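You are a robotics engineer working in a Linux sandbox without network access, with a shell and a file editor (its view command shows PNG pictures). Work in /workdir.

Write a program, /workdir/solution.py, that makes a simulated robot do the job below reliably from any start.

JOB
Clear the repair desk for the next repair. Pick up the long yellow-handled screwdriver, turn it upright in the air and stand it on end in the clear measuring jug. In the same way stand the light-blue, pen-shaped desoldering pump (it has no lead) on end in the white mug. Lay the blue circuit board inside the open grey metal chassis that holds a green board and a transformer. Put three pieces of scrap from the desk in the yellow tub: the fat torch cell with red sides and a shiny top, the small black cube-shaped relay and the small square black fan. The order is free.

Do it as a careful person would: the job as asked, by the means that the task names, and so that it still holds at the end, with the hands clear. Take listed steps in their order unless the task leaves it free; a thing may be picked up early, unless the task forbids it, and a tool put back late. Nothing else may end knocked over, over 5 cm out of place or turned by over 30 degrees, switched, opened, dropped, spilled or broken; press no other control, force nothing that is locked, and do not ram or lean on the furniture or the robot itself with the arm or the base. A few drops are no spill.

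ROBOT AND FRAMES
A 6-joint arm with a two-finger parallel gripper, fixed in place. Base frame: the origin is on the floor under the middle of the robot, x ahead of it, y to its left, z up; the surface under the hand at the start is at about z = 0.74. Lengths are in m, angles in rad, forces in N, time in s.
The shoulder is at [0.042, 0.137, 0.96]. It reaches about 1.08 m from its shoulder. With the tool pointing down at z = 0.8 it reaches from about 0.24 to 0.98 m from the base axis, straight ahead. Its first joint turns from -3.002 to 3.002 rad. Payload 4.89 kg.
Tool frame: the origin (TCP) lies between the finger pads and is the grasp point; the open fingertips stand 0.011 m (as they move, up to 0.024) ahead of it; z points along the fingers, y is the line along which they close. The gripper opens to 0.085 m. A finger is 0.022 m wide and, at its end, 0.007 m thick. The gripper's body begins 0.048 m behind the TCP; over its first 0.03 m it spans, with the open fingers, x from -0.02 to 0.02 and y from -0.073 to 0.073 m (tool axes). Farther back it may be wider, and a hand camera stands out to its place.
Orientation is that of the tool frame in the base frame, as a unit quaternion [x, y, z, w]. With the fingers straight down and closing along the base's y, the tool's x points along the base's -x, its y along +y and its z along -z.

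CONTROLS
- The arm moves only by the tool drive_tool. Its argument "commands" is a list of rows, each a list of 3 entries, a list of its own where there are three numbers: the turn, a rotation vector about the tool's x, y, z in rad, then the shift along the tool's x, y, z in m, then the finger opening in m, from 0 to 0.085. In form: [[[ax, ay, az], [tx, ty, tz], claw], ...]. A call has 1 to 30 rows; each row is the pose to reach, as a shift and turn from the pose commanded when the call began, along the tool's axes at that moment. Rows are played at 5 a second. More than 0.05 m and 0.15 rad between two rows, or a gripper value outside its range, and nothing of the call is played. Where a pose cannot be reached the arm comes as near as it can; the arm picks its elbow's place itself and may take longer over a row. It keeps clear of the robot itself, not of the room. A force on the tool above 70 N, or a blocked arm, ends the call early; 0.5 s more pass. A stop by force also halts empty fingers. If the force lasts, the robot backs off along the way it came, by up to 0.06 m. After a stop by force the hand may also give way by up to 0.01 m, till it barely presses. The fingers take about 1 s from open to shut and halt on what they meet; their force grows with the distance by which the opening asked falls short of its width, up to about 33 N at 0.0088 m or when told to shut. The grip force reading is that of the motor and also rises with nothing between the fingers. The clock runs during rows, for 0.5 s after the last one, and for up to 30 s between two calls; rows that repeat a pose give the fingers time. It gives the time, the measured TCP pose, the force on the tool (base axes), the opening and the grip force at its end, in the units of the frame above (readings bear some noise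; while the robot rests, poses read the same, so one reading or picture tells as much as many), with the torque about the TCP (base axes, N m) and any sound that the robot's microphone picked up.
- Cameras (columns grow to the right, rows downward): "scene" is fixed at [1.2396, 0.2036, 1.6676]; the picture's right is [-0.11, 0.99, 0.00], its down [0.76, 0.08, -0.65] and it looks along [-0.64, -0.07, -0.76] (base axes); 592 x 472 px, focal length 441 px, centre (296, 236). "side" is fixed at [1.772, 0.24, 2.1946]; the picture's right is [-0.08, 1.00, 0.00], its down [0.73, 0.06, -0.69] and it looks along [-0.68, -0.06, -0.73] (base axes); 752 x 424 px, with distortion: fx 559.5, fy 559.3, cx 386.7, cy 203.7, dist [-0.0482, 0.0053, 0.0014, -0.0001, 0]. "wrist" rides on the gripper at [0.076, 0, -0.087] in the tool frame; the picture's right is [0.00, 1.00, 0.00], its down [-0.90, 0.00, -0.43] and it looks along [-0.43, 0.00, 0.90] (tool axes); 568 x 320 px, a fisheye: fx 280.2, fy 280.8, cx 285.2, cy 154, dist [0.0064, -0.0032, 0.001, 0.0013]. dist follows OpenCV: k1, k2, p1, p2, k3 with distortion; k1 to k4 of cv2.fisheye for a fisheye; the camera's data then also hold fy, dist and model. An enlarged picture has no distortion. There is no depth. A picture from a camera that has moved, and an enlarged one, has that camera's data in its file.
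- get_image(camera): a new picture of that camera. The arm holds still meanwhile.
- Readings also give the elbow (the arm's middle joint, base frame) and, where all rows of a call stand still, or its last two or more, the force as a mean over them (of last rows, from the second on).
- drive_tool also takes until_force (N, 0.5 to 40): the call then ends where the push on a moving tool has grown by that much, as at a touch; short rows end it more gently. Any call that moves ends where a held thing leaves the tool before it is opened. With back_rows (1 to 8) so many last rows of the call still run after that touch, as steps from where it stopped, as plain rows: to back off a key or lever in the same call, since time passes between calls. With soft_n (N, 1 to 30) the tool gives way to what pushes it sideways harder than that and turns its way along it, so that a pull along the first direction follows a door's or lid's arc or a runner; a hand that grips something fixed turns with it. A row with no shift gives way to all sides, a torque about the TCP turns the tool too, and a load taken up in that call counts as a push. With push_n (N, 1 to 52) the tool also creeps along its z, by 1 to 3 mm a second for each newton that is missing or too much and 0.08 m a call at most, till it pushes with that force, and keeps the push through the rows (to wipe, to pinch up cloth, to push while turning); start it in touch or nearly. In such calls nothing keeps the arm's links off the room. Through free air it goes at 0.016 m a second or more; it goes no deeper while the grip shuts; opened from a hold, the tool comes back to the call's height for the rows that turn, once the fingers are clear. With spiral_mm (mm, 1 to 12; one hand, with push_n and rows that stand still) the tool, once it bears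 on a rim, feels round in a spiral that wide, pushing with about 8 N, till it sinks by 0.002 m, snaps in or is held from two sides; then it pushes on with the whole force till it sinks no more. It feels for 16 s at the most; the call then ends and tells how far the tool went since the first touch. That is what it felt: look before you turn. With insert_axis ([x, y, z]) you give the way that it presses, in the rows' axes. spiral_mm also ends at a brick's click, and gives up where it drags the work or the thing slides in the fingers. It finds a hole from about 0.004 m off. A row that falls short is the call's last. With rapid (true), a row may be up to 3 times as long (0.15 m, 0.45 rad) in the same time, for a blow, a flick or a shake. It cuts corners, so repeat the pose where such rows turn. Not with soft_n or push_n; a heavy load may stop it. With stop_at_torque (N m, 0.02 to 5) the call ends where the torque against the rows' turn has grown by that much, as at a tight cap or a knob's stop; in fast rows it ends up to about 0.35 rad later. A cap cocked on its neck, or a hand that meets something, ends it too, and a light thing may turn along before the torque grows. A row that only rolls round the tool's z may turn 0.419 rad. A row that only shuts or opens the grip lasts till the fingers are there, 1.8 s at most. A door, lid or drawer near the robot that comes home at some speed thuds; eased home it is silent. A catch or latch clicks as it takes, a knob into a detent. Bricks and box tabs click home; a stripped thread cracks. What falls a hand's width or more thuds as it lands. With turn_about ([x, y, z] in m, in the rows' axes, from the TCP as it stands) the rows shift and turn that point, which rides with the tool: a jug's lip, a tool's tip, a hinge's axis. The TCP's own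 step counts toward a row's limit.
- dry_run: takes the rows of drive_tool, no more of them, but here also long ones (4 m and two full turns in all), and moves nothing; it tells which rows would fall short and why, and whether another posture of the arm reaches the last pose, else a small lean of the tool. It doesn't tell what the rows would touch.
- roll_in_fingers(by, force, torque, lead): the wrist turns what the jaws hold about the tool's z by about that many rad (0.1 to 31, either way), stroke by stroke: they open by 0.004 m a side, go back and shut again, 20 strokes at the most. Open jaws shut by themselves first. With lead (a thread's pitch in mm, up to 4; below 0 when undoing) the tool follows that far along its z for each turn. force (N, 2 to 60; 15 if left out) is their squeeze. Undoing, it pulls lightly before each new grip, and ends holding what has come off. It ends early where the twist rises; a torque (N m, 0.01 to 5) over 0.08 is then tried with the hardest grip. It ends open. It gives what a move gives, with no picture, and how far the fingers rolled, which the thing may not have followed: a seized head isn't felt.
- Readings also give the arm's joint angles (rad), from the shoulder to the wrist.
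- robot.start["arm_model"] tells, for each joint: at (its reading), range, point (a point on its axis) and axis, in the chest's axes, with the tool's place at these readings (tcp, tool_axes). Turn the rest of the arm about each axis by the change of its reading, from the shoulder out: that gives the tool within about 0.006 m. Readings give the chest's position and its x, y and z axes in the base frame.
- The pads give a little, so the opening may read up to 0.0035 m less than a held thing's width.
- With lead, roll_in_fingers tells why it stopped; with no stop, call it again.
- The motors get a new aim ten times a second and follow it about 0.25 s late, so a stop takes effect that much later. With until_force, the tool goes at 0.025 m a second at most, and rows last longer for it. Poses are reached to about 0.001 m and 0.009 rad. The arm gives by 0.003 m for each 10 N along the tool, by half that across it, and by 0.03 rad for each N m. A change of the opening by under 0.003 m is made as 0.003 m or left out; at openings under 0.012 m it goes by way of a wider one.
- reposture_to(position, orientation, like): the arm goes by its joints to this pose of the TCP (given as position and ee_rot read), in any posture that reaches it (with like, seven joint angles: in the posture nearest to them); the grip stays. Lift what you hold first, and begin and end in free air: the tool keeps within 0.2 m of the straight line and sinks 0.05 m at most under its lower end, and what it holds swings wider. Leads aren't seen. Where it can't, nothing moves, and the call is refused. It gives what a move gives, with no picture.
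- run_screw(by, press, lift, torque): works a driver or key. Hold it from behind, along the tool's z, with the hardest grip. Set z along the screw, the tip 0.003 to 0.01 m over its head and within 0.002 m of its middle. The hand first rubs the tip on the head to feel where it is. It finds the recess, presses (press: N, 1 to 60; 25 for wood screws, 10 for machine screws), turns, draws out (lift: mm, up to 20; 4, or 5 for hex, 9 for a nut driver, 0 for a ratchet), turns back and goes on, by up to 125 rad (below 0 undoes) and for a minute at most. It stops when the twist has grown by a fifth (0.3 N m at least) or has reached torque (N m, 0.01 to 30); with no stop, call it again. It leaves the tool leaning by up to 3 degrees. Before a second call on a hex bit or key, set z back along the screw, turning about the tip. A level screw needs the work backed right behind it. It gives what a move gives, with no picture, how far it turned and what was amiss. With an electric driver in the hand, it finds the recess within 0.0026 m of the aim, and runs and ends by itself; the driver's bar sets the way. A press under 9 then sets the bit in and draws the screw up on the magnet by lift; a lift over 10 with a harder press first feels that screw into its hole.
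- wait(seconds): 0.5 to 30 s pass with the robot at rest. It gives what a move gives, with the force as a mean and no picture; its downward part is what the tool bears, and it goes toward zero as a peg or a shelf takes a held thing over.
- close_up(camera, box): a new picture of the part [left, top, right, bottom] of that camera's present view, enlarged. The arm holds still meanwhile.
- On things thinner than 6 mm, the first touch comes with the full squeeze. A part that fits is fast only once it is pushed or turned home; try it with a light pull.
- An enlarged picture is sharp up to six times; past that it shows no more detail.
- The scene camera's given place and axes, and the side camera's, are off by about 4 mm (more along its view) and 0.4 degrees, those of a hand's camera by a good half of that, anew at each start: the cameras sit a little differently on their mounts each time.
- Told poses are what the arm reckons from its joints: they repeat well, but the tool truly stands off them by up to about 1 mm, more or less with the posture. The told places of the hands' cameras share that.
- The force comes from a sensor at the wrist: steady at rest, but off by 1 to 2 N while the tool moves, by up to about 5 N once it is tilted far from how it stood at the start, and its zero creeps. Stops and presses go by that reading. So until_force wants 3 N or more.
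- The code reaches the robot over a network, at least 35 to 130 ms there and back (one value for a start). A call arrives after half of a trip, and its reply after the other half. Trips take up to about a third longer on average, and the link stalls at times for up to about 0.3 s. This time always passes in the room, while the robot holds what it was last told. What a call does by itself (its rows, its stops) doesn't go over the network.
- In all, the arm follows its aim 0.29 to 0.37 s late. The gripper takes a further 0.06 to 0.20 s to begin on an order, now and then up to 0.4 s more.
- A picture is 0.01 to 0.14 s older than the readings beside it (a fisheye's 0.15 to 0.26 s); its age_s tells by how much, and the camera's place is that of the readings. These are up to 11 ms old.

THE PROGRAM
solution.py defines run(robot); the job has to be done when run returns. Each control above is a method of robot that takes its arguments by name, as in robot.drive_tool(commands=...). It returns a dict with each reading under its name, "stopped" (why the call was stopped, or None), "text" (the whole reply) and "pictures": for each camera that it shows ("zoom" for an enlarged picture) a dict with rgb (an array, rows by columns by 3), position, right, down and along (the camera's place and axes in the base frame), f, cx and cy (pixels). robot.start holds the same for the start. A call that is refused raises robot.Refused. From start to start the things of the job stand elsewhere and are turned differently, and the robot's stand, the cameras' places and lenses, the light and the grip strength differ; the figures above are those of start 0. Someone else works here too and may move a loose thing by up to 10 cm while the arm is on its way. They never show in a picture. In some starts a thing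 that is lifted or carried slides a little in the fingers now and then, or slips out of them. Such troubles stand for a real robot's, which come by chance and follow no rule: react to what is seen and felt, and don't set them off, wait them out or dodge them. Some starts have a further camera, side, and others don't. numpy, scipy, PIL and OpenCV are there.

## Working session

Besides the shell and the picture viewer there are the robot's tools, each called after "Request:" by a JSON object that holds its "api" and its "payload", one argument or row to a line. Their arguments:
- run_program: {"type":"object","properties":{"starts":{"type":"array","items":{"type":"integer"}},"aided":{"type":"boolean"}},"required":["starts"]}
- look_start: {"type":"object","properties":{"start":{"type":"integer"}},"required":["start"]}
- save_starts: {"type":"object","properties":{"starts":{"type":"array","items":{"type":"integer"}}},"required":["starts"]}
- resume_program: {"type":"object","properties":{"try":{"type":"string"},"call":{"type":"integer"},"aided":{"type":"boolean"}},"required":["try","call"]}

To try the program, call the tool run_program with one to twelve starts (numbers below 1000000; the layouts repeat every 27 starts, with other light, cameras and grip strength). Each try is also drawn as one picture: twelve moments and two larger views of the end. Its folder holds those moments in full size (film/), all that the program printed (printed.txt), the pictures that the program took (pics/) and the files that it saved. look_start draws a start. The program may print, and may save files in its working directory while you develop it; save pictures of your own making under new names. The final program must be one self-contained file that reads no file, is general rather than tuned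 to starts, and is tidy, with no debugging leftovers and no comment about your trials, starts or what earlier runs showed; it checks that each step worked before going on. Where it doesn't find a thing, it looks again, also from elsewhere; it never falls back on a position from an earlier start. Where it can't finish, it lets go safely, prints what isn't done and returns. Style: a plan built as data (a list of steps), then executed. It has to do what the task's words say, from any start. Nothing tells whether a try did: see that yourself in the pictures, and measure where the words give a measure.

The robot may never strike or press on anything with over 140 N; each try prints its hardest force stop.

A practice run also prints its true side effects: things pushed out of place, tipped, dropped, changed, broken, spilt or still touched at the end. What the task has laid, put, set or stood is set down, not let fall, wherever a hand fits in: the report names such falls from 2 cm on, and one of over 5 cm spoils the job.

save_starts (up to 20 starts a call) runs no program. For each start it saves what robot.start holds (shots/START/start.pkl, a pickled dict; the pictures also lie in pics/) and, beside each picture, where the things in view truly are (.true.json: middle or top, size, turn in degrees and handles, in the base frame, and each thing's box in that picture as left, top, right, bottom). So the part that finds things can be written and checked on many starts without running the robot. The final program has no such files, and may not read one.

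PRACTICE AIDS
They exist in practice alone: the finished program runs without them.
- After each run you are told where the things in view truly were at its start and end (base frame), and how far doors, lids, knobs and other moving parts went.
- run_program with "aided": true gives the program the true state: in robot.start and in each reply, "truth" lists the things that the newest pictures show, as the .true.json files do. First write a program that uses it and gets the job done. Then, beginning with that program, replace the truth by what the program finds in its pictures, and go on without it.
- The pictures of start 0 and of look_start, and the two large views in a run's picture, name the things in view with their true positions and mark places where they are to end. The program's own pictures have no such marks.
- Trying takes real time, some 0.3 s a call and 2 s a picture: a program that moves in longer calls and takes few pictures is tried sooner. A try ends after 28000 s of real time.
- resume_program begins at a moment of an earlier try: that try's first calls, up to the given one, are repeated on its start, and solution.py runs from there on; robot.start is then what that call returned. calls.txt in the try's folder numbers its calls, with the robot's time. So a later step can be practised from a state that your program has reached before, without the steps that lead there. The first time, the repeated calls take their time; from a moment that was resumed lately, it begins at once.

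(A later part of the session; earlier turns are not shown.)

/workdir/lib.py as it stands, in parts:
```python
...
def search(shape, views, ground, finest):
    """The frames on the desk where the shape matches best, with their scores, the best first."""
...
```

Request:
{"api": "run_program", "payload": {
  "starts": [0,6,1,25],
  "aided": true
}}

```text
start 0: the program ran to its end; ended at 460 s after 219 calls; force stops 0; side effects: none; picture: runs/012_start0/film.png
truly, at the start (base frame, m): red torch cell middle [0.224, 0.358, 0.771], turned 78.0 degrees; flat cell tub middle [0.551, -0.126, 0.78], turned 83.0 degrees; blunt flat screwdriver middle [0.319, 0.26, 0.75], turned 180.0 degrees; jug top [0.714, -0.04, 0.744], turned 59.0 degrees; desoldering pump middle [0.393, 0.53, 0.75], turned -5.0 degrees; test mug top [0.259, 0.145, 0.747], turned 44.0 degrees; circuit board middle [0.942, -0.106, 0.747], turned 19.0 degrees; open receiver chassis middle [0.36, -0.085, 0.772], turned -82.0 degrees; relay middle [0.873, 0.148, 0.752], turned 39.0 degrees; salvaged fan middle [0.727, -0.201, 0.75], turned 137.0 degrees; pliers middle [0.457, 0.174, 0.748], turned -90.0 degrees; stubby screwdriver middle [0.54, 0.15, 0.756], turned -80.0 degrees; remote tester power switch middle [0.596, 0.16, 0.771], turned to -0.0 degrees (shut 0.0, open 44.0); open-backed remote power button middle [0.553, 0.278, 0.764], slid to -0.0 (shut 0.0, open 0.003); remote tester middle [0.645, 0.175, 0.777], turned -115.0 degrees; open-backed remote middle [0.52, 0.34, 0.751], turned -152.0 degrees
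truly, at the end (base frame, m): red torch cell middle [0.544, -0.147, 0.795], turned 64.0 degrees; flat cell tub middle [0.551, -0.126, 0.78], turned 83.0 degrees; blunt flat screwdriver middle [0.718, -0.047, 0.83], turned 135.0 degrees; jug top [0.714, -0.04, 0.744], turned 59.0 degrees; desoldering pump middle [0.26, 0.162, 0.825], turned -96.0 degrees; test mug top [0.259, 0.145, 0.747], turned 43.0 degrees; circuit board middle [0.323, -0.156, 0.751], turned -82.0 degrees; open receiver chassis middle [0.36, -0.085, 0.772], turned -82.0 degrees; relay middle [0.547, -0.089, 0.769], turned 83.0 degrees; salvaged fan middle [0.546, -0.13, 0.754], turned -12.0 degrees
truly, parts that move: remote tester power switch turns from 0 (shut) to 44 (open) degrees: -0 at the start, -0 to -0 on the way, -0 at the end; open-backed remote power button slides from 0 (shut) to 3 (open) mm: -0 at the start, -0 to -0 on the way, -0 at the end; bench power supply power switch turns from 0 (shut) to 44 (open) degrees: -0 at the start, -0 to -0 on the way, -0 at the end; capacitor tester test button slides from 0 (shut) to 3 (open) mm: -0 at the start, -0 to -0 on the way, -0 at the end; yellow clamp lamp top switch turns from 0 (shut) to 44 (open) degrees: -0 at the start, -0 to -0 on the way, -0 at the end; second salvaged fan rotor turns from 0 (shut) to 360 (open) degrees: 0 at the start, 0 to 0.2 on the way, 0.2 at the end; repair desk right drawer slides from 0 (shut) to 390 (open) mm: 0 at the start, 0 to 0 on the way, 0 at the end; capacitor discharger discharge button slides from 0 (shut) to 3 (open) mm: -0 at the start, -0 to -0 on the way, -0 at the end

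start 6: the program ran to its end; ended at 540 s after 249 calls; force stops 0; side effects: none; picture: runs/012_start6/film.png
truly, at the start (base frame, m): red torch cell middle [0.395, 0.341, 0.771], turned -45.0 degrees; flat cell tub middle [0.673, -0.286, 0.78], turned 135.0 degrees; blunt flat screwdriver middle [0.492, 0.239, 0.75], turned -86.0 degrees; jug top [0.771, -0.082, 0.744], turned -90.0 degrees; desoldering pump middle [0.3, 0.326, 0.75], turned -98.0 degrees; circuit board middle [0.79, -0.439, 0.747], turned -112.0 degrees; open receiver chassis middle [0.427, -0.243, 0.772], turned -6.0 degrees; relay middle [0.801, -0.325, 0.752], turned -105.0 degrees; salvaged fan middle [1.048, -0.312, 0.75], turned -92.0 degrees; yellow penlight cell middle [0.596, 0.235, 0.759], turned -152.0 degrees; test mug middle [0.376, -0.016, 0.787], turned 103.0 degrees; open-backed remote middle [0.62, 0.19, 0.751], turned -152.0 degrees; pliers middle [0.557, 0.024, 0.748], turned -90.0 degrees
truly, at the end (base frame, m): red torch cell middle [0.643, -0.259, 0.775], turned -28.0 degrees; flat cell tub middle [0.673, -0.286, 0.78], turned 135.0 degrees; blunt flat screwdriver middle [0.791, -0.115, 0.844], turned 119.0 degrees; jug top [0.771, -0.082, 0.744], turned -90.0 degrees; desoldering pump middle [0.382, -0.008, 0.835], turned -96.0 degrees; circuit board middle [0.378, -0.188, 0.763], turned 85.0 degrees; open receiver chassis middle [0.427, -0.243, 0.772], turned -6.0 degrees; relay middle [0.682, -0.295, 0.776], turned -90.0 degrees; salvaged fan middle [0.688, -0.28, 0.754], turned 137.0 degrees
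truly, parts that move: capacitor tester test button slides from 0 (shut) to 3 (open) mm: -0 at the start, -0 to -0 on the way, -0 at the end; bench power supply power switch turns from 0 (shut) to 44 (open) degrees: -0 at the start, -0 to -0 on the way, -0 at the end; yellow clamp lamp top switch turns from 0 (shut) to 44 (open) degrees: -0 at the start, -0 to -0 on the way, -0 at the end; second salvaged fan rotor turns from 0 (shut) to 360 (open) degrees: 0 at the start, -2 to 0.6 on the way, -2 at the end; capacitor discharger discharge button slides from 0 (shut) to 3 (open) mm: -0 at the start, -0 to -0 on the way, -0 at the end; repair desk right drawer slides from 0 (shut) to 390 (open) mm: 0 at the start, 0 to 0 on the way, 0 at the end; remote tester power switch turns from 0 (shut) to 44 (open) degrees: -0 at the start, -0 to -0 on the way, -0 at the end; open-backed remote power button slides from 0 (shut) to 3 (open) mm: -0 at the start, -0 to -0 on the way, -0 at the end

start 1: the program ran to its end; ended at 469 s after 197 calls; force stops 0; side effects: none; picture: runs/012_start1/film.png
truly, at the start (base frame, m): red torch cell middle [0.427, -0.295, 0.771], turned -52.0 degrees; flat cell tub middle [0.291, -0.734, 0.78], turned 152.0 degrees; blunt flat screwdriver middle [0.392, -0.221, 0.75], turned -154.0 degrees; jug top [0.452, -0.638, 0.744], turned -135.0 degrees; desoldering pump middle [0.549, -0.102, 0.75], turned 161.0 degrees; circuit board middle [0.242, -0.918, 0.747], turned -164.0 degrees; open receiver chassis middle [0.124, -0.527, 0.772], turned -127.0 degrees; relay middle [0.399, -0.925, 0.752], turned 158.0 degrees; salvaged fan middle [0.515, -0.741, 0.75], turned -89.0 degrees; yellow penlight cell middle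 [0.552, -0.291, 0.759], turned 163.0 degrees; open-backed remote middle [0.537, -0.339, 0.751], turned 163.0 degrees; open-backed remote power button middle [0.517, -0.406, 0.764], slid to -0.0 (shut 0.0, open 0.003); pliers middle [0.376, -0.412, 0.748], turned -135.0 degrees; test mug middle [0.204, -0.284, 0.787], turned -9.0 degrees; relay middle [0.665, -0.283, 0.752], turned -115.0 degrees
truly, at the end (base frame, m): red torch cell middle [0.326, -0.747, 0.775], turned 24.0 degrees; flat cell tub middle [0.291, -0.734, 0.78], turned 152.0 degrees; blunt flat screwdriver middle [0.473, -0.598, 0.845], turned -119.0 degrees; jug top [0.452, -0.638, 0.744], turned -135.0 degrees; desoldering pump middle [0.204, -0.284, 0.824], turned 169.0 degrees; test mug top [0.187, -0.281, 0.747], turned -9.0 degrees; circuit board middle [0.182, -0.496, 0.768], turned -18.0 degrees; open receiver chassis middle [0.124, -0.527, 0.772], turned -127.0 degrees; relay middle [0.269, -0.715, 0.776], turned 7.0 degrees; salvaged fan middle [0.283, -0.728, 0.754], turned 60.0 degrees
truly, parts that move: open-backed remote power button slides from 0 (shut) to 3 (open) mm: -0 at the start, -0 to -0 on the way, -0 at the end; bench power supply power switch turns from 0 (shut) to 44 (open) degrees: -0 at the start, -0 to -0 on the way, -0 at the end; capacitor tester test button slides from 0 (shut) to 3 (open) mm: -0 at the start, -0 to -0 on the way, -0 at the end; yellow clamp lamp top switch turns from 0 (shut) to 44 (open) degrees: -0 at the start, -0 to -0 on the way, -0 at the end; second salvaged fan rotor turns from 0 (shut) to 360 (open) degrees: 0 at the start, -1.5 to 0 on the way, -1.5 at the end; remote tester power switch turns from 0 (shut) to 44 (open) degrees: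 -0 at the start, -0 to -0 on the way, -0 at the end; capacitor discharger discharge button slides from 0 (shut) to 3 (open) mm: -0 at the start, -0 to -0 on the way, -0 at the end; repair desk right drawer slides from 0 (shut) to 390 (open) mm: 0 at the start, 0 to 0 on the way, 0 at the end

start 25: the program ran to its end; ended at 776 s after 369 calls; force stops 0; side effects: none; picture: runs/012_start25/film.png
truly, at the start (base frame, m): red torch cell middle [0.188, 0.434, 0.771], turned 115.0 degrees; flat cell tub middle [0.892, 0.25, 0.78], turned 137.0 degrees; blunt flat screwdriver middle [0.254, 0.339, 0.75], turned -135.0 degrees; jug top [0.638, 0.452, 0.744], turned -45.0 degrees; desoldering pump middle [0.053, 0.536, 0.75], turned -137.0 degrees; circuit board middle [0.706, 0.257, 0.747], turned 157.0 degrees; open receiver chassis middle [0.513, 0.089, 0.772], turned -130.0 degrees; relay middle [0.715, 0.633, 0.752], turned 136.0 degrees; salvaged fan middle [0.824, 0.387, 0.75], turned -175.0 degrees; open-backed remote power button middle [0.406, 0.517, 0.764], slid to -0.0 (shut 0.0, open 0.003); yellow penlight cell middle [0.291, 0.552, 0.759], turned -107.0 degrees; open-backed remote middle [0.339, 0.538, 0.751], turned -107.0 degrees; pliers middle [0.412, 0.376, 0.748], turned -45.0 degrees; stubby screwdriver middle [0.488, 0.417, 0.756], turned -35.0 degrees; test mug middle [0.389, 0.247, 0.787], turned -31.0 degrees; remote tester power switch middle [0.519, 0.464, 0.771], turned to -0.0 degrees (shut 0.0, open 44.0)
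truly, at the end (base frame, m): red torch cell middle [0.862, 0.282, 0.795], turned -127.0 degrees; flat cell tub middle [0.887, 0.256, 0.78], turned 140.0 degrees; blunt flat screwdriver middle [0.652, 0.491, 0.845], turned -110.0 degrees; jug top [0.638, 0.452, 0.744], turned -45.0 degrees; desoldering pump middle [0.38, 0.282, 0.836], turned -108.0 degrees; test mug top [0.371, 0.258, 0.747], turned -35.0 degrees; circuit board middle [0.436, 0.074, 0.751], turned 145.0 degrees; open receiver chassis middle [0.513, 0.089, 0.772], turned -130.0 degrees; relay middle [0.928, 0.241, 0.755], turned 35.0 degrees; salvaged fan middle [0.87, 0.27, 0.754], turned -148.0 degrees
truly, parts that move: open-backed remote power button slides from 0 (shut) to 3 (open) mm: -0 at the start, -0 to -0 on the way, -0 at the end; remote tester power switch turns from 0 (shut) to 44 (open) degrees: -0 at the start, -0 to -0 on the way, -0 at the end; capacitor tester test button slides from 0 (shut) to 3 (open) mm: -0 at the start, -0 to -0 on the way, -0 at the end; yellow clamp lamp top switch turns from 0 (shut) to 44 (open) degrees: -0 at the start, -0 to -0 on the way, -0 at the end; second salvaged fan rotor turns from 0 (shut) to 360 (open) degrees: -0 at the start, -1.6 to 0.3 on the way, -1.6 at the end; repair desk right drawer slides from 0 (shut) to 390 (open) mm: 0 at the start, 0 to 0 on the way, 0 at the end; capacitor discharger discharge button slides from 0 (shut) to 3 (open) mm: -0 at the start, -0 to -0 on the way, -0 at the end; bench power supply power switch turns from 0 (shut) to 44 (open) degrees: -0 at the start, -0 to -0 on the way, -0 at the end
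```

```bash
cd /workdir && cat runs/012_start0/log.txt | cut -c1-170; cat runs/012_start*/printed.txt
```

```text
0 #-1 LEAN 0.140
1 #15 wrist shift [1.843 0.277 1.816] [0.639]
2 #15 cand tub [[[0.549 -0.126] 0.623]]
3 #15 cand chassis [[[0.359 -0.087] 0.473]]
5 #15 cand mug [[[0.257 0.144] 0.456] [[0.553 -0.291] 0.253] [[0.478 -0.357] 0.197]]
6 #15 cand screwdriver [[[0.318 0.258] 0.678]]
7 #15 cand pump [[[0.392 0.529] 0.700]]
9 #15 cand lamp [[[0.648 -0.286] 0.570]]
12 #15 cand steam cleaner [[[0.857 -0.310] 0.555]]
17 #15 cand cabinet [[[0.935 0.379] 0.397] [[0.928 0.948] 0.280] [[0.928 0.743] 0.227]]
20 #15 cand jug [[[0.711 -0.041] 0.480]]
20 #15 cand board [[[0.940 -0.108] 0.551]]
21 #15 cand cell [[[0.223 0.357] 0.568]]
22 #15 cand fan [[[0.726 -0.202] 0.505]]
23 #15 cand relay [[[0.871 0.147] 0.538] [[0.650 0.448] 0.310] [[0.555 -0.397] 0.290]]
25 #16 near chassis 1 [[[0.358 -0.086] 0.665]]
25 #17 near board 1 [[[0.940 -0.105] 0.679]]
27 #17   grasp [-0.247 -0.000 -0.969] 0.085 0.400 0.929
27 #18 track board [1.000] [0.528 -0.280] 0.695
27 #19 track board [1.000] [0.108 -0.285] 0.657
27 #20 track board [1.000] [0.789 -2.895] 0.634
27 #20 shut board 0.069 [-0.200 0.300 0.000]
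28 #21 load board [3.2 -0.117 -2.735] [0.013 0.013 0.007] 0.621 0.557 0.069
29 #21 placing 0.909 [0.064 -0.045 0.007] [-0.029 -0.044 0.999] 0.004 [-0.292 -0.029 -0.956]
30 #22 load board [2.232 -0.186 2.362] [-0.003 0.010 -0.006] 0.587 0.104 0.069
30 #22 track chassis unseen [0.277]
30 #22 stop 105.9 stopped in row 22: the force on the tool changed by as much as was ask [-0.600 0.400 -1.500] [0.329 -0.156 0.775] 0.069
30 #22 down 0.002 [-0.600 0.400 -1.500]
30 #23 track chassis unseen [0.160]
30 #24 done? board 0.610 [0.063 -0.047 0.004] [0.048 0.003 0.999]
30 #24 DONE board 110.4
30 #25 near tub 1 [[[0.550 -0.126] 0.736]]
30 #26 near fan 1 [[[0.726 -0.199] 0.547]]
31 #27 near fan 2 [[[0.727 -0.200] 0.577]]
32 #27   grasp [0.247 0.000 -0.969] 0.083 0.730 1.141
34 #28 track fan [1.000] [-0.420 -1.015] 0.652
34 #29 track fan [1.000] [0.163 -0.173] 0.669
34 #30 track fan [1.000] [0.140 0.070] 0.641
34 #30 shut fan 0.060 [0.000 0.600 0.200]
34 #31 load fan [-0.912 0.641 2.342] [0.004 -0.019 0.007] 0.635 0.579 0.060
36 #31 placing 1.253 [0.008 0.002 0.030] [0.036 0.147 0.988] 0.006 [0.100 -0.039 -0.994]
39 #32 load fan [0.303 0.050 1.181] [0.002 -0.054 0.071] 0.564 0.443 0.060
39 #32 track tub [0.746] [0.694 -0.052] 0.889
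39 #32 down -0.006 [-0.300 0.400 -0.700]
40 #33 track tub [0.540] [-1.130 1.105] 0.777
40 #34 done? fan 0.698 [0.005 -0.003 0.006] [-0.034 0.051 0.998]
40 #34 DONE fan 178.5
40 #35 near tub 1 [[[0.550 -0.124] 0.684]]
40 #36 near cell 1 [[[0.222 0.358] 0.793]]
43 #36   grasp [-0.000 0.000 -1.000] 0.057 0.085 1.900
43 #37 track cell [1.000] [0.787 0.029] 0.731
43 #38 track cell [1.000] [-0.271 0.111] 0.682
43 #39 track cell [1.000] [-0.195 -0.220] 0.700
43 #39 shut cell 0.033 [0.200 -0.600 0.100]
43 #40 load cell [-1.291 0.051 1.459] [-0.011 -0.002 -0.000] 0.672 0.620 0.033
45 #40 placing 1.868 [0.013 -0.017 0.029] [0.031 0.031 0.999] 0.014 [-0.038 0.015 -0.999]
45 #40 stop 210.9 stopped in row 15: the held thing left the tool; the commanded pose is [-0.200 -0.500 -0.100] [0.405 0.251 0.990] 0.000
45 #40 SETBACK 212.5 the cell slipped out of the fingers
45 #41 near tub 1 [[[0.551 -0.124] 0.680]]
46 #42 near cell 1 [[[0.346 0.301] 0.659] [[0.455 0.188] 0.380]]
46 #43 near cell 1 [[[0.346 0.301] 0.613]]
49 #43   grasp [-0.000 0.000 -1.000] 0.057 0.063 1.719
49 #44 track cell [1.000] [-0.010 0.083] 0.733
49 #45 track cell [1.000] [-0.224 -0.415] 0.724
49 #46 track cell [1.000] [-0.586 -0.094] 0.705
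49 #46 shut cell 0.034 [-0.100 -0.400 0.500]
49 #47 load cell [-2.684 -0.294 3.2] [0.001 -0.002 -0.013] 0.753 0.649 0.034
51 #47 placing 1.771 [0.020 -0.003 0.030] [0.018 0.032 0.999] 0.014 [-0.033 0.002 -0.999]
51 #48 load cell [-4.4 0.106 3.8] [-0.001 0.054 0.014] 0.667 0.636 0.034
51 #48 track tub [0.761] [-0.038 -1.357] 0.722
51 #48 stop 256.3 stopped in row 24: the force on the tool changed by as much as was ask [0.300 -0.100 0.100] [0.543 -0.148 0.821] 0.034
51 #48 down -0.009 [0.300 -0.100 0.100]
51 #49 track tub [0.609] [-0.155 0.237] 0.719
51 #50 done? cell 0.683 [0.022 -0.003 0.021] [0.003 0.009 1.000]
51 #50 DONE cell 260.8
51 #51 near tub 1 [[[0.551 -0.126] 0.662]]
52 #52 near relay 1 [[[0.873 0.148] 0.654] [[0.884 0.242] 0.289]]
53 #52   grasp [-0.000 0.000 -1.000] 0.046 0.078 1.920
53 #53 track relay [1.000] [-0.024 -0.389] 0.683
53 #54 track relay [1.000] [-0.528 0.383] 0.703
53 #55 track relay [1.000] [-0.011 -0.060] 0.640
53 #55 shut relay 0.022 [0.000 -0.200 0.500]
53 #56 load relay [-1.431 0.199 2.510] [-0.047 -0.013 -0.102] 0.588 0.510 0.022
54 #56 placing 1.874 [-0.027 -0.010 0.031] [-0.013 0.071 0.997] 0.004 [0.010 0.074 -0.997]
54 #57 load relay [-0.204 -0.338 0.907] [-0.024 -0.021 0.007] 0.694 0.656 0.022
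54 #57 track tub [0.778] [-0.474 0.760] 0.788
54 #57 down -0.004 [0.000 0.000 -0.400]
54 #58 track tub unseen [0.238]
54 #59 done? relay 0.606 [-0.039 -0.007 0.007] [0.114 -0.022 0.993]
54 #59 DONE relay 301.4
55 #60 near jug 1 [[[0.712 -0.040] 0.584]]
55 #61 near screwdriver 1 [[[0.319 0.259] 0.781]]
55 #61   grasp [0.479 0.000 -0.878] 0.047 0.127 0.099
55 #62 track screwdriver [0.782] [0.204 1.365] 0.802
56 #63 track screwdriver [0.716] [-0.925 -0.141] 0.733
56 #64 track screwdriver [0.716] [2.385 -0.492] 0.737
56 #64 shut screwdriver 0.024 [-0.700 0.500 -1.600]
56 #66 load screwdriver [5.2 -0.359 -1.605] [0.004 -0.100 0.020] 0.600 0.555 0.024
56 #66 placing 0.107 [-0.004 -0.010 0.105] [-1.000 -0.000 -0.000] 0.012 [-0.879 0.007 -0.477]
57 #68 load screwdriver [0.772 -0.461 0.513] [-0.002 -0.007 0.008] 0.631 0.595 0.024
57 #68 track jug [0.000 0.990] [0.487 -3.6] 0.464
57 #68 stop 349.7 stopped in row 18: the force on the tool changed by as much as was ask [0.900 2.200 0.000] [0.700 -0.024 0.934] 0.024
57 #68 down 0.002 [0.900 2.200 0.000]
57 #69 track jug [0.387] [2.701 1.377] 0.779
57 #70 done? screwdriver 0.774 [-0.003 0.002 0.097] [-0.836 -0.040 -0.547]
57 #70 DONE screwdriver 357.4
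57 #71 near mug 1 [[[0.260 0.145] 0.589]]
58 #72 near pump 1 [[[0.391 0.530] 0.757]]
58 #72   grasp [-0.644 0.000 -0.765] 0.043 0.136 0.166
58 #73 track pump [1.000] [2.610 0.062] 0.586
58 #74 track pump [1.000] [-1.109 0.321] 0.644
58 #75 track pump [1.000] [1.004 -0.362] 0.664
58 #75 shut pump 0.019 [0.400 -0.300 3.0]
59 #77 load pump [-0.102 -0.749 0.799] [0.058 -0.011 -0.060] 0.631 0.401 0.019
59 #77 placing 0.154 [-0.008 -0.004 0.097] [-1.000 -0.000 0.000] 0.012 [0.778 -0.005 -0.628]
59 #77 stop 385.6 stopped in row 6: the held thing left the tool; the commanded pose is  [0.500 -0.300 2.600] [0.288 0.537 0.954] 0.000
59 #77 SETBACK 387.2 the pump slipped out of the fingers
59 #78 near mug 1 [[[0.257 0.145] 0.547] [[0.234 0.164] 0.325]]
59 #79 near mug 2 [[[0.258 0.144] 0.511]]
60 #80 near pump 1 [[[0.275 0.548] 0.790]]
60 #81 near pump 1 [[[0.274 0.548] 0.750] [[0.239 0.554] 0.640]]
61 #81   grasp [0.717 0.000 -0.697] 0.043 0.114 0.215
61 #82 track pump [1.000] [1.146 0.060] 0.715
61 #83 track pump [1.000] [-0.401 -0.029] 0.804
61 #84 track pump [1.000] [1.116 -0.302] 0.743
61 #84 shut pump 0.020 [0.800 0.200 4.8]
61 #86 load pump [-1.165 -0.076 1.754] [-0.008 0.005 0.005] 0.672 0.576 0.020
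61 #86 placing 0.207 [-0.007 -0.007 0.097] [-1.000 0.000 -0.000] 0.012 [-0.700 -0.007 -0.714]
63 #88 load pump [1.888 -0.223 0.180] [0.040 -0.039 0.034] 0.706 0.451 0.019
63 #88 track mug [0.154 1.000] [-1.016 0.021] 0.560
63 #88 stop 443.3 stopped in row 28: the force on the tool changed by as much as was ask [0.500 2.300 -0.900] [0.259 0.163 0.899] 0.019
63 #88 down -0.000 [0.500 2.300 -0.900]
63 #89 track mug [0.853] [0.199 2.159] 0.524
63 #90 done? pump 0.363 [0.006 0.007 0.090] [-0.848 0.028 -0.530]
63 #91 done? pump 0.450 [0.008 0.003 0.087] [-0.823 0.026 -0.567]
63 #91 DONE pump 456.4
```

View /workdir/runs/012_start0/film.png

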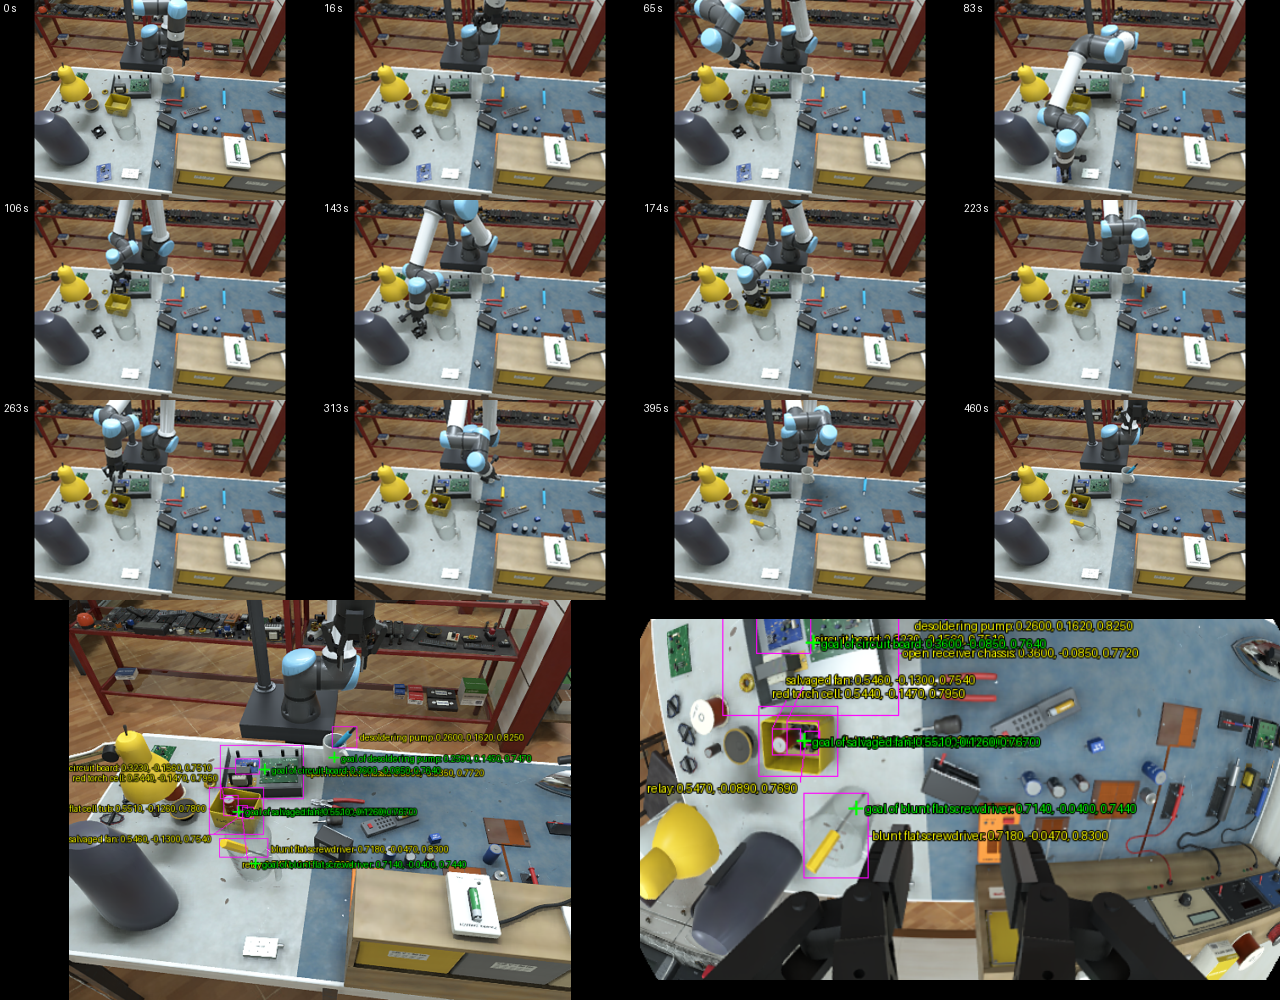

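```bash
cd /workdir && cat > lg.py <<'E'
import sys,re
# compact log: drop routine lines
for r in sys.argv[1:]:
    print('==',r)
    for l in open(f'runs/{r}/log.txt'):
        w=l.split()
        if w[2]=='cand': continue
        if w[2]=='track' and 'unseen' not in l and float(w[-1])>0.5:
            m=re.findall(r'\[([^\]]*)\]',l); d=[float(x) for x in m[1].split()]
            if max(map(abs,d))<3: continue
        if w[2]=='near' and w[4]=='1':
            m=re.search(r'\] (\d\.\d+)\]',l)
            if m and float(m.group(1))>0.58: continue
        print(l.strip().replace('stopped in row','row').replace('the force on the tool changed by as much as was ask','force').replace('0.','.')[:150])
E
python3 lg.py 012_start6 012_start1
```

```text
== 012_start6
0 #-1 LEAN .140
1 #15 wrist shift [-1.225 .892 -5.5] [.617]
26 #17   grasp [.680 -.070 -.730] .082 1.243 1.520
27 #20 shut board .054 [1.500 1.000 -.400]
27 #21 load board [-3.4 1.352 1.329] [-.037 .065 -.064] .573 .479 .054
29 #21 placing 1.495 [-.054 .047 .020] [-.290 .011 .957] .014 [.372 -.136 -.918]
32 #22 load board [.154 -.432 1.692] [.015 -.018 .033] .585 .464 .054
32 #22 stop 114.5 row 22: force [-1.300 -1.000 .600] [.377 -.198 .797] .054
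32 #22 down .000 [-1.300 -1.000 .600]
32 #23 track chassis unseen [.212]
32 #24 done? board .617 [-.054 .050 .021] [-.175 -.054 .983]
32 #24 DONE board 118.8
33 #26 SETBACK 13.8 the hand has no room to take the fan
34 #28 SLIDE fan 2.177 [-.090 .000]
35 #31 slid [1.400 -4.1 1.200]
37 #32   grasp [-.363 .140 -.921] .083 1.074 1.325
37 #35 track fan [1.000] [.248 -.097] .497
37 #35 shut fan .058 [-.500 .300 4.1]
37 #35 stop 201.1 row 4: the held thing left the tool; the commanded pose is  [1.100 -.700 -.800] [.961 -.293 .795] .018
37 #35 SETBACK 202.7 the fan slipped out of the fingers
39 #37   grasp [.475 -.140 -.869] .083 1.378 1.458
39 #39 track fan [1.000] [-17.7 16.7] .139
39 #39 SETBACK 23.8 the fan has been moved
40 #41 near fan 1 [[[.983 -.220] .537]]
40 #42 near fan 2 [[[.984 -.220] .594]]
42 #43   grasp [-.366 .000 -.931] .083 .382 1.204
42 #46 shut fan .060 [.300 -1.800 1.100]
42 #47 load fan [-1.198 1.478 2.571] [-.004 -.024 .008] .571 .499 .060
44 #47 placing 1.172 [.007 .006 .028] [-.238 .025 .971] .004 [-.135 .022 -.991]
44 #48 load fan [-.651 -.123 2.136] [-.002 -.004 .011] .530 .494 .060
44 #48 down -.004 [-.100 .000 -.300]
44 #50 done? fan .486 [.010 .013 .002] [.007 .048 .999]
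44 #50 DONE fan 284.9
48 #52   grasp [-.000 .000 -1.000] .057 .083 .893
48 #55 shut cell .034 [-.300 .000 .800]
48 #56 load cell [-4.3 1.441 3.8] [.012 .040 -.041] .703 .615 .034
50 #56 placing .963 [-.039 .005 .011] [-.063 .035 .997] .010 [.029 .043 -.999]
50 #56 stop 316.3 row 5: the held thing left the tool; the commanded pose is  [-.700 .000 -.100] [.398 .343 .961] .000
50 #56 SETBACK 317.9 the cell slipped out of the fingers
53 #58   grasp [-.000 .000 -1.000] .057 .054 .859
54 #61 shut cell .034 [-.400 .200 .900]
54 #62 load cell [-.893 .469 2.178] [.003 -.010 .004] .747 .677 .034
55 #62 placing .907 [-.039 -.001 .011] [-.051 .021 .998] .004 [-.041 .043 -.998]
56 #63 load cell [-4.3 -.477 4.3] [-.023 .046 -.000] .537 .464 .034
56 #63 down -.004 [-.500 .400 -.700]
56 #64 track tub [.308] [4.6 -2.195] .624
56 #65 done? cell .530 [-.047 -.002 .003] [-.024 .031 .999]
56 #65 DONE cell 367.5
56 #66 near tub 1 [[[.670 -.287] .563]]
57 #67 near relay 1 [[[.713 -.274] .360] [[.903 -.436] .337]]
57 #68 near relay 2 [[[.800 -.324] .574] [[.685 -.440] .252]]
58 #68   grasp [-.124 -.070 -.990] .053 .610 1.296
58 #71 track relay [1.000] [-.910 .687] .391
58 #71 shut relay .031 [.300 -.400 .600]
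58 #72 load relay [-3.7 -.162 4.5] [-.008 -.010 .016] .779 .657 .031
59 #72 placing 1.265 [.015 .001 .027] [-.017 -.032 .999] .008 [-.147 -.098 -.984]
60 #73 load relay [-.317 .083 1.746] [-.003 -.008 -.015] .766 .694 .030
60 #73 stop 412.8 row 23: force [.200 -.600 .600] [.677 -.293 .799] .030
60 #73 down -.003 [.200 -.600 .600]
60 #75 done? relay .455 [.012 .002 .021] [.036 .101 .994]
60 #75 DONE relay 417.3
60 #76 near jug 1 [[[.768 -.081] .552] [[.794 .072] .320]]
61 #77 near jug 2 [[[.769 -.081] .500]]
61 #78   grasp [.644 .000 -.765] .047 .098 .138
62 #81 shut screwdriver .024 [1.200 .100 -.400]
62 #83 load screwdriver [.372 -.196 -.444] [-.015 -.017 -.011] .768 .705 .024
62 #83 placing .145 [.010 .003 .105] [-1.000 -.000 -.000] .012 [-.765 .004 -.644]
63 #85 load screwdriver [-.728 .332 -.132] [-.021 -.002 -.030] .717 .674 .024
63 #85 track jug [.154 .991] [1.919 1.180] .497
63 #85 stop 466.8 row 18: force [2.500 -1.700 .200] [.765 -.064 .940] .024
63 #85 down .000 [2.500 -1.700 .200]
63 #87 done? screwdriver .814 [.026 .009 .105] [-.997 .007 -.078]
63 #87 DONE screwdriver 475.2
63 #88 near mug 1 [[[.381 -.030] .557]]
63 #89 near mug 2 [[[.380 -.033] .517]]
64 #90   grasp [.717 .000 -.697] .043 .110 .191
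65 #93 shut pump .019 [1.500 .700 -.700]
65 #95 load pump [.021 .893 -.820] [.011 -.001 .001] .724 .690 .019
65 #95 placing .199 [-.007 .007 .097] [-1.000 .000 -.000] .012 [-.701 -.003 -.714]
65 #97 load pump [.370 -.165 -1.434] [-.002 -.058 -.004] .699 .522 .019
65 #97 stop 523.7 row 27: force [1.700 1.300 .500] [.390 -.018 .899] .019
65 #97 down .003 [1.700 1.300 .500]
66 #99 done? pump .489 [.007 -.009 .098] [-.968 .008 -.250]
66 #99 DONE pump 534.7
== 012_start1
0 #-1 LEAN .080
1 #15 wrist shift [1.110 .899 3.2] [.618]
28 #17   grasp [.680 .070 -.730] .085 2.595 .824
34 #17 SETBACK 78.7 the arm has no clear way
37 #19   grasp [.680 .070 -.730] .085 3.2 .950
43 #19 SETBACK 97.9 the arm has no clear way
45 #21   grasp [.680 .070 -.730] .085 3.8 1.095
51 #24 shut board .069 [-.600 .500 4.8]
51 #25 load board [1.579 .571 -1.560] [-.014 -.001 -.012] .593 .543 .069
53 #25 placing 1.551 [-.059 .028 .027] [-.096 .035 .995] .008 [.707 -.022 -.707]
60 #26 load board [2.037 -.567 -.993] [.012 -.010 .016] .550 .438 .069
60 #26 track chassis [.317] [.493 -1.245] .500
60 #26 stop 172.5 row 23: force [.200 1.300 -1.000] [.177 -.514 .788] .069
60 #26 down -.003 [.200 1.300 -1.000]
60 #28 done? board .531 [-.058 .029 .022] [.026 -.031 .999]
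60 #28 DONE board 177.3
62 #30   grasp [-.000 .000 -1.000] .083 .219 1.359
62 #33 shut fan .060 [.200 .500 .200]
62 #34 load fan [-1.163 .535 2.168] [-.010 .007 .002] .588 .535 .060
64 #34 placing 1.380 [.007 .000 .030] [.027 -.007 1.000] .004 [.002 -.025 -1.000]
64 #35 load fan [-1.687 -.928 1.854] [.010 .013 .006] .575 .501 .060
64 #35 down -.004 [.000 .100 -.300]
64 #37 done? fan .691 [.007 .005 .003] [.006 .149 .989]
64 #37 DONE fan 244.3
68 #39   grasp [.000 .000 -1.000] .057 .078 1.325
68 #42 shut cell .034 [.000 .400 .500]
68 #43 load cell [-6.2 -.987 6.9] [-.010 .052 .061] .712 .563 .034
70 #43 placing .976 [-.041 -.006 .011] [-.015 -.014 1.000] .012 [-.061 -.029 -.998]
70 #44 load cell [.147 .151 .194] [-.011 .001 -.031] .595 .583 .034
70 #44 track tub [.745] [-.812 -3.0] .771
70 #44 down -.012 [.300 .700 -.200]
70 #45 track tub [.308] [-3.4 2.735] .745
70 #46 done? cell .590 [-.045 -.005 .002] [.005 -.070 .998]
70 #46 DONE cell 289.7
71 #48 near relay 1 [[[.397 -.923] .563]]
72 #48   grasp [.479 .000 -.878] .053 .579 1.359
72 #51 shut relay .030 [.100 .600 2.200]
72 #52 load relay [1.288 1.692 .665] [.043 -.101 .017] .585 .490 .030
73 #52 placing 1.276 [.021 -.012 .025] [-.079 -.171 .982] .006 [.411 -.035 -.911]
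73 #53 load relay [-.513 -1.153 -1.454] [-.129 .021 .079] .773 .630 .030
75 #53 placing 1.154 [.024 -.008 .027] [-.089 -.183 .979] .008 [.388 -.132 -.912]
75 #54 load relay [-.645 .394 1.446] [-.016 .055 -.057] .779 .642 .030
75 #54 stop 335.2 row 23: force [1.400 .400 1.000] [.275 -.719 .800] .030
75 #54 down -.002 [1.400 .400 1.000]
75 #56 done? relay .614 [.031 -.002 .020] [-.132 -.115 .984]
75 #56 DONE relay 339.9
75 #57 near jug 1 [[[.451 -.635] .557] [[.349 -.681] .245]]
76 #58 near jug 2 [[[.452 -.635] .538] [[.561 -.606] .279]]
76 #59   grasp [.717 .000 -.697] .047 .115 .113
77 #62 shut screwdriver .024 [2.100 .100 3.6]
77 #64 load screwdriver [1.427 .238 -1.773] [-.014 -.001 -.032] .768 .715 .024
77 #64 placing .118 [.010 .001 .105] [-1.000 -.000 -.000] .012 [-.697 -.001 -.717]
78 #66 load screwdriver [2.406 -.128 -1.722] [.026 -.016 .004] .665 .396 .024
78 #66 track jug [.186 .991] [-1.212 -.978] .459
78 #66 stop 394.8 row 18: force [1.100 .000 4.4] [.461 -.624 .941] .024
78 #66 down -.002 [1.100 .000 4.4]
78 #68 done? screwdriver .648 [-.028 -.003 .107] [-.985 -.006 -.175]
78 #68 DONE screwdriver 402.8
78 #69 near mug 1 [[[.184 -.280] .556] [[.238 -.263] .229]]
79 #70 near mug 2 [[[.185 -.280] .521]]
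79 #71   grasp [.644 .000 -.765] .043 .093 .179
80 #74 shut pump .019 [2.700 .000 1.500]
80 #76 load pump [.214 .458 .653] [-.026 -.006 -.041] .663 .625 .019
80 #76 placing .190 [-.009 .000 .097] [-1.000 -.000 -.000] .012 [-.766 .008 -.643]
80 #78 load pump [.237 .352 1.088] [-.028 -.017 -.044] .675 .581 .019
80 #78 stop 451.1 row 29: force [2.800 .500 3.2] [.209 -.284 .895] .019
80 #78 down -.001 [2.800 .500 3.2]
81 #80 done? pump .335 [.006 -.001 .089] [-.846 -.009 -.533]
81 #81 done? pump .600 [.011 -.001 .086] [-.875 .040 -.482]
81 #81 DONE pump 463.9
```

```bash
cd /workdir && python3 lg.py 012_start25
```

```text
== 012_start25
0 #-1 LEAN .080
1 #15 wrist shift [.304 1.200 -3.1] [.626]
25 #16 near chassis 1 [[[.513 .090] .527]]
26 #17 near chassis 2 [[[.513 .090] .520]]
28 #18   grasp [.000 .000 -1.000] .082 .041 .630
28 #21 shut board .054 [-.700 -.600 2.900]
28 #22 load board [.109 2.205 -1.928] [-.045 .023 .005] .575 .437 .054
30 #22 placing .672 [.060 -.048 .009] [.077 .019 .997] .012 [.056 -.064 -.996]
31 #23 load board [.498 .772 .809] [.011 -.041 .012] .600 .575 .054
31 #23 stop 103.0 row 22: force [.100 .100 1.200] [.438 .071 .772] .054
31 #23 down .002 [.100 .100 1.200]
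31 #24 track chassis unseen [.211]
31 #25 done? board .692 [.058 -.046 .004] [-.043 .018 .999]
31 #25 DONE board 107.5
32 #27   grasp [-.247 -.000 -.969] .083 .182 6.3
33 #27   grasp [.247 .000 -.969] .083 .203 None
34 #27   grasp [.000 .070 -.998] .083 .780 None
35 #27   grasp [-.478 .070 -.875] .083 .821 2.969
36 #27   grasp [.478 -.070 -.875] .083 .839 None
37 #30 shut fan .060 [-3.1 .000 2.700]
37 #31 load fan [-.531 .069 .820] [.013 -.012 .004] .606 .590 .060
38 #31 placing 3.4 [.017 .001 .046] [.025 .040 .999] .000 [-.438 .090 -.895]
38 #32 load fan [-.931 .020 .731] [-.015 -.002 -.005] .535 .514 .060
38 #32 stop 149.3 row 13: the arm was blocked (forearm on something outside); [-.900 .200 -1.200] [.872 .274 .877] .060
38 #32 down .061 [-.900 .200 -1.200]
39 #34 load fan [-.197 -.509 1.273] [.002 -.009 -.000] .592 .553 .060
40 #34 placing 3.1 [.012 -.001 .054] [.117 .029 .993] .004 [-.441 .182 -.879]
40 #35 load fan [-.414 .003 1.226] [.021 -.009 .013] .534 .510 .060
40 #35 stop 166.9 row 14: the arm was blocked (forearm on something outside); [-.700 .200 -1.400] [.866 .275 .864] .060
40 #35 down .043 [-.700 .200 -1.400]
41 #37 load fan [.135 -.320 .295] [.004 -.004 .007] .593 .577 .060
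42 #37 placing 3.9 [.016 -.003 .046] [.086 .099 .991] .000 [-.380 .151 -.913]
42 #38 load fan [.047 -.258 .802] [.017 -.017 .004] .532 .499 .060
42 #38 stop 183.3 row 12: the arm was blocked; the commanded pose is now the  [-1.600 -.400 -1.800] [.868 .275 .887] .060
42 #38 down .072 [-1.600 -.400 -1.800]
43 #39 SETBACK 191.7 the fan does not go into the tub
45 #41   grasp [-.247 -.000 -.969] .083 .106 7.8
46 #41   grasp [.247 .000 -.969] .083 .117 None
46 #41   grasp [.478 -.070 -.875] .083 .757 None
47 #41   grasp [.000 .070 -.998] .083 .845 None
49 #41   grasp [-.478 .070 -.875] .083 1.351 5.1
49 #44 shut fan .060 [-2.400 -.100 -.700]
49 #45 load fan [.218 .656 .732] [-.006 -.013 -.002] .599 .554 .060
50 #45 placing 5.1 [.021 .002 .042] [-.029 .039 .999] .000 [-.441 .040 -.896]
50 #46 load fan [-.364 .633 .555] [-.023 -.006 .007] .567 .499 .060
50 #46 down .000 [-1.400 -.800 -1.800]
51 #48 done? fan .380 [.029 .002 .005] [.044 -.092 .995]
51 #49 done? fan .495 [.028 .001 .003] [.124 -.054 .991]
51 #49 DONE fan 257.3
54 #51   grasp [-.000 .000 -1.000] .057 .080 2.982
55 #51   grasp [.247 .000 -.969] .057 .107 3.5
57 #51   grasp [-.247 -.000 -.969] .057 .128 1.865
57 #54 shut cell .033 [-.700 .200 .100]
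57 #55 load cell [-1.155 -.104 .926] [.009 .007 -.009] .757 .700 .033
59 #55 placing 2.204 [.033 -.012 .033] [-.014 -.125 .992] .014 [-.306 .110 -.946]
59 #56 load cell [-3.8 .367 3.3] [-.019 .028 -.003] .727 .582 .033
61 #56 placing 1.528 [.032 -.004 .033] [-.047 -.047 .998] .014 [-.334 .009 -.942]
61 #57 load cell [-1.734 .361 1.622] [.021 .026 .002] .752 .741 .033
61 #57 stop 316.3 row 24: force [-1.000 -.700 -.300] [.856 .287 .823] .033
61 #57 down -.009 [-1.000 -.700 -.300]
61 #59 done? cell .409 [.018 -.008 .008] [.023 -.125 .992]
61 #59 DONE cell 32.7
62 #61 near relay 1 [[[.253 .860] .435] [[.356 .709] .424]]
62 #62 near relay 2 [[[.253 .860] .393] [[.357 .710] .333]]
62 #63 near relay 3 [[[.356 .708] .331] [[.259 .854] .295]]
66 #80 near relay 1 [[[-.086 .898] .527] [[-.044 .856] .494]]
66 #81 near relay 2 [[[-.086 .899] .438] [[-.042 .856] .422]]
66 #82 near relay 3 [[[-.085 .898] .364] [[-.028 .872] .315]]
66 #83 near relay 1 [[[.396 .684] .489] [[.351 .718] .474]]
67 #84 near relay 2 [[[.355 .712] .348] [[.402 .676] .345]]
67 #85 near relay 3 [[[.358 .710] .346] [[.402 .676] .340]]
67 #86 near relay 1 [[[.456 .441] .464] [[.482 .427] .395]]
67 #87 near relay 2 [[[.481 .426] .372]]
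68 #88 near relay 3 [[[.480 .424] .357]]
68 #88 SETBACK 42.4 the relay is not to be found
68 #90 near relay 1 [[[-.043 .855] .492] [[-.088 .900] .454]]
68 #91 near relay 2 [[[-.042 .856] .392] [[-.094 .909] .347]]
69 #92 near relay 3 [[[-.136 .950] .358] [[-.028 .870] .324]]
73 #109   grasp [-.125 -.000 -.992] .053 .239 None
74 #109   grasp [-.000 .000 -1.000] .046 .685 7.0
74 #109   grasp [.247 .070 -.967] .046 .738 None
75 #109   grasp [-.247 -.070 -.967] .046 .766 None
75 #109   grasp [.478 .070 -.875] .046 1.119 None
76 #109   grasp [-.478 -.070 -.875] .046 1.146 5.0
77 #109   grasp [.247 .000 -.969] .053 1.153 None
77 #109   grasp [.479 .000 -.878] .053 1.661 6.2
78 #109   grasp [-.363 -.140 -.921] .053 2.150 None
78 #112 shut relay .022 [.700 -.600 2.100]
79 #113 load relay [-7.6 -4.2 5.6] [-.012 .501 .107] .661 .522 .022
79 #113 placing 3.0 [-.017 -.003 .048] [-.165 .179 .970] .004 [-.743 .039 -.668]
80 #114 load relay [2.652 1.019 -.356] [-.090 .479 -.032] .630 .268 .022
80 #114 placing 2.973 [-.008 .015 .048] [-.522 -.013 .853] .004 [-.791 -.158 -.591]
81 #115 load relay [-1.411 .195 -4.0] [-.053 -.301 -.010] .697 .368 .022
81 #115 placing 3.0 [-.014 -.012 .052] [-.345 .216 .913] .008 [-.732 .043 -.680]
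82 #116 load relay [-.991 1.086 .968] [-.134 .264 -.037] .604 .457 .022
83 #116 placing 2.874 [-.017 -.006 .049] [-.466 .309 .829] .004 [-.798 .071 -.599]
83 #117 load relay [-.231 -.236 .529] [-.157 -.326 -.125] .572 .294 .022
84 #117 placing 2.729 [-.018 -.010 .049] [-.257 .219 .941] .004 [-.746 .036 -.665]
84 #118 load relay [-1.651 .692 -2.749] [-.006 .876 -.125] .626 .391 .022
84 #118 SETBACK 546.3 the hand cannot bring the relay into the tub
86 #121   grasp [-.125 .000 -.992] .053 .236 None
87 #121   grasp [-.124 -.070 -.990] .046 .664 7.6
87 #121   grasp [.124 -.070 -.990] .046 .665 None
88 #121   grasp [.365 .070 -.928] .046 .795 6.1
89 #121   grasp [.125 .000 -.992] .053 1.236 None
89 #121   grasp [.366 .000 -.931] .053 1.295 7.4
90 #121   grasp [-.365 -.070 -.928] .046 1.359 None
90 #121   grasp [.579 .140 -.803] .046 1.394 None
91 #121   grasp [-.000 .140 -.990] .046 1.818 None
92 #121   grasp [-.579 -.140 -.803] .046 1.962 2.855
92 #123 track relay [1.000] [8.2 -1.980] .125
92 #123 SETBACK 594.4 the relay has been moved
94 #126   grasp [-.125 -.000 -.992] .046 .057 None
94 #126   grasp [.125 .000 -.992] .046 .079 None
95 #126   grasp [-.366 -.000 -.931] .046 .442 6.6
95 #126   grasp [.366 .000 -.931] .046 .462 None
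96 #126   grasp [.124 .070 -.990] .041 2.849 None
97 #126   grasp [-.125 .000 -.992] .041 3.1 None
97 #129 shut relay .022 [.900 -.200 1.500]
97 #130 load relay [-.055 -1.030 -.062] [-.011 .018 -.001] .656 .599 .022
98 #130 placing 7.3 [-.017 -.022 .044] [-.341 -.150 .928] .000 [-.659 .146 -.738]
98 #131 load relay [-3.8 -2.462 3.1] [-.021 .768 .115] .668 .350 .022
99 #131 placing 3.8 [-.014 -.016 .044] [.235 -.136 .962] .000 [-.790 .070 -.609]
99 #132 load relay [-3.2 -.461 3.2] [-.008 -.061 .026] .608 .514 .022
100 #132 placing 2.670 [-.015 .012 .047] [.200 -.079 .977] .004 [-.773 -.016 -.634]
100 #133 load relay [1.420 -.605 .372] [-.016 -.045 .005] .486 .351 .022
100 #133 down -.004 [-3.1 -1.300 -1.400]
100 #134 track tub [.358] [-1.403 6.0] .769
100 #135 done? relay .535 [-.018 -.016 .027] [-.068 -.073 .995]
100 #135 DONE relay 655.6
101 #137   grasp [.100 .000 -.995] .047 .475 1.009
102 #140 shut screwdriver .024 [-.700 .000 .300]
102 #142 load screwdriver [.581 .073 -.652] [.019 -.022 .008] .694 .704 .024
102 #142 placing .992 [-.004 .010 .105] [-1.000 -.000 -.000] .012 [-.995 -.006 -.099]
103 #144 load screwdriver [4.3 -.150 .456] [-.007 .005 -.003] .666 .613 .024
103 #144 track jug [.000 .990] [3.2 .368] .580
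103 #144 stop 703.0 row 17: force [3.9 -3.1 2.800] [.630 .437 .928] .024
103 #144 down .003 [3.9 -3.1 2.800]
103 #145 track jug [.353] [-.570 -3.5] .697
103 #146 done? screwdriver .780 [-.012 .031 .107] [-1.000 -.004 -.016]
103 #146 DONE screwdriver 71.7
104 #147 near mug 1 [[[.374 .259] .532] [[.532 .199] .287]]
104 #148 near mug 2 [[[.374 .259] .599]]
105 #149   grasp [.717 .000 -.697] .043 .087 .140
105 #152 shut pump .019 [-2.800 .200 -.400]
106 #154 load pump [.765 .260 -.266] [-.016 -.005 -.035] .679 .609 .019
106 #154 placing .147 [.004 -.009 .097] [-1.000 -.000 -.000] .012 [-.695 -.003 -.719]
106 #156 load pump [.909 .620 1.571] [-.011 .014 -.019] .623 .526 .019
106 #156 track mug [.455 .995] [.429 -3.8] .599
106 #156 stop 761.1 row 28: force [-2.700 .000 -.600] [.372 .277 .897] .019
106 #156 down -.000 [-2.700 .000 -.600]
106 #157 track mug [.867] [-.283 3.2] .645
107 #158 done? pump .451 [-.005 .012 .097] [-.987 .007 -.161]
107 #158 DONE pump 769.8
```

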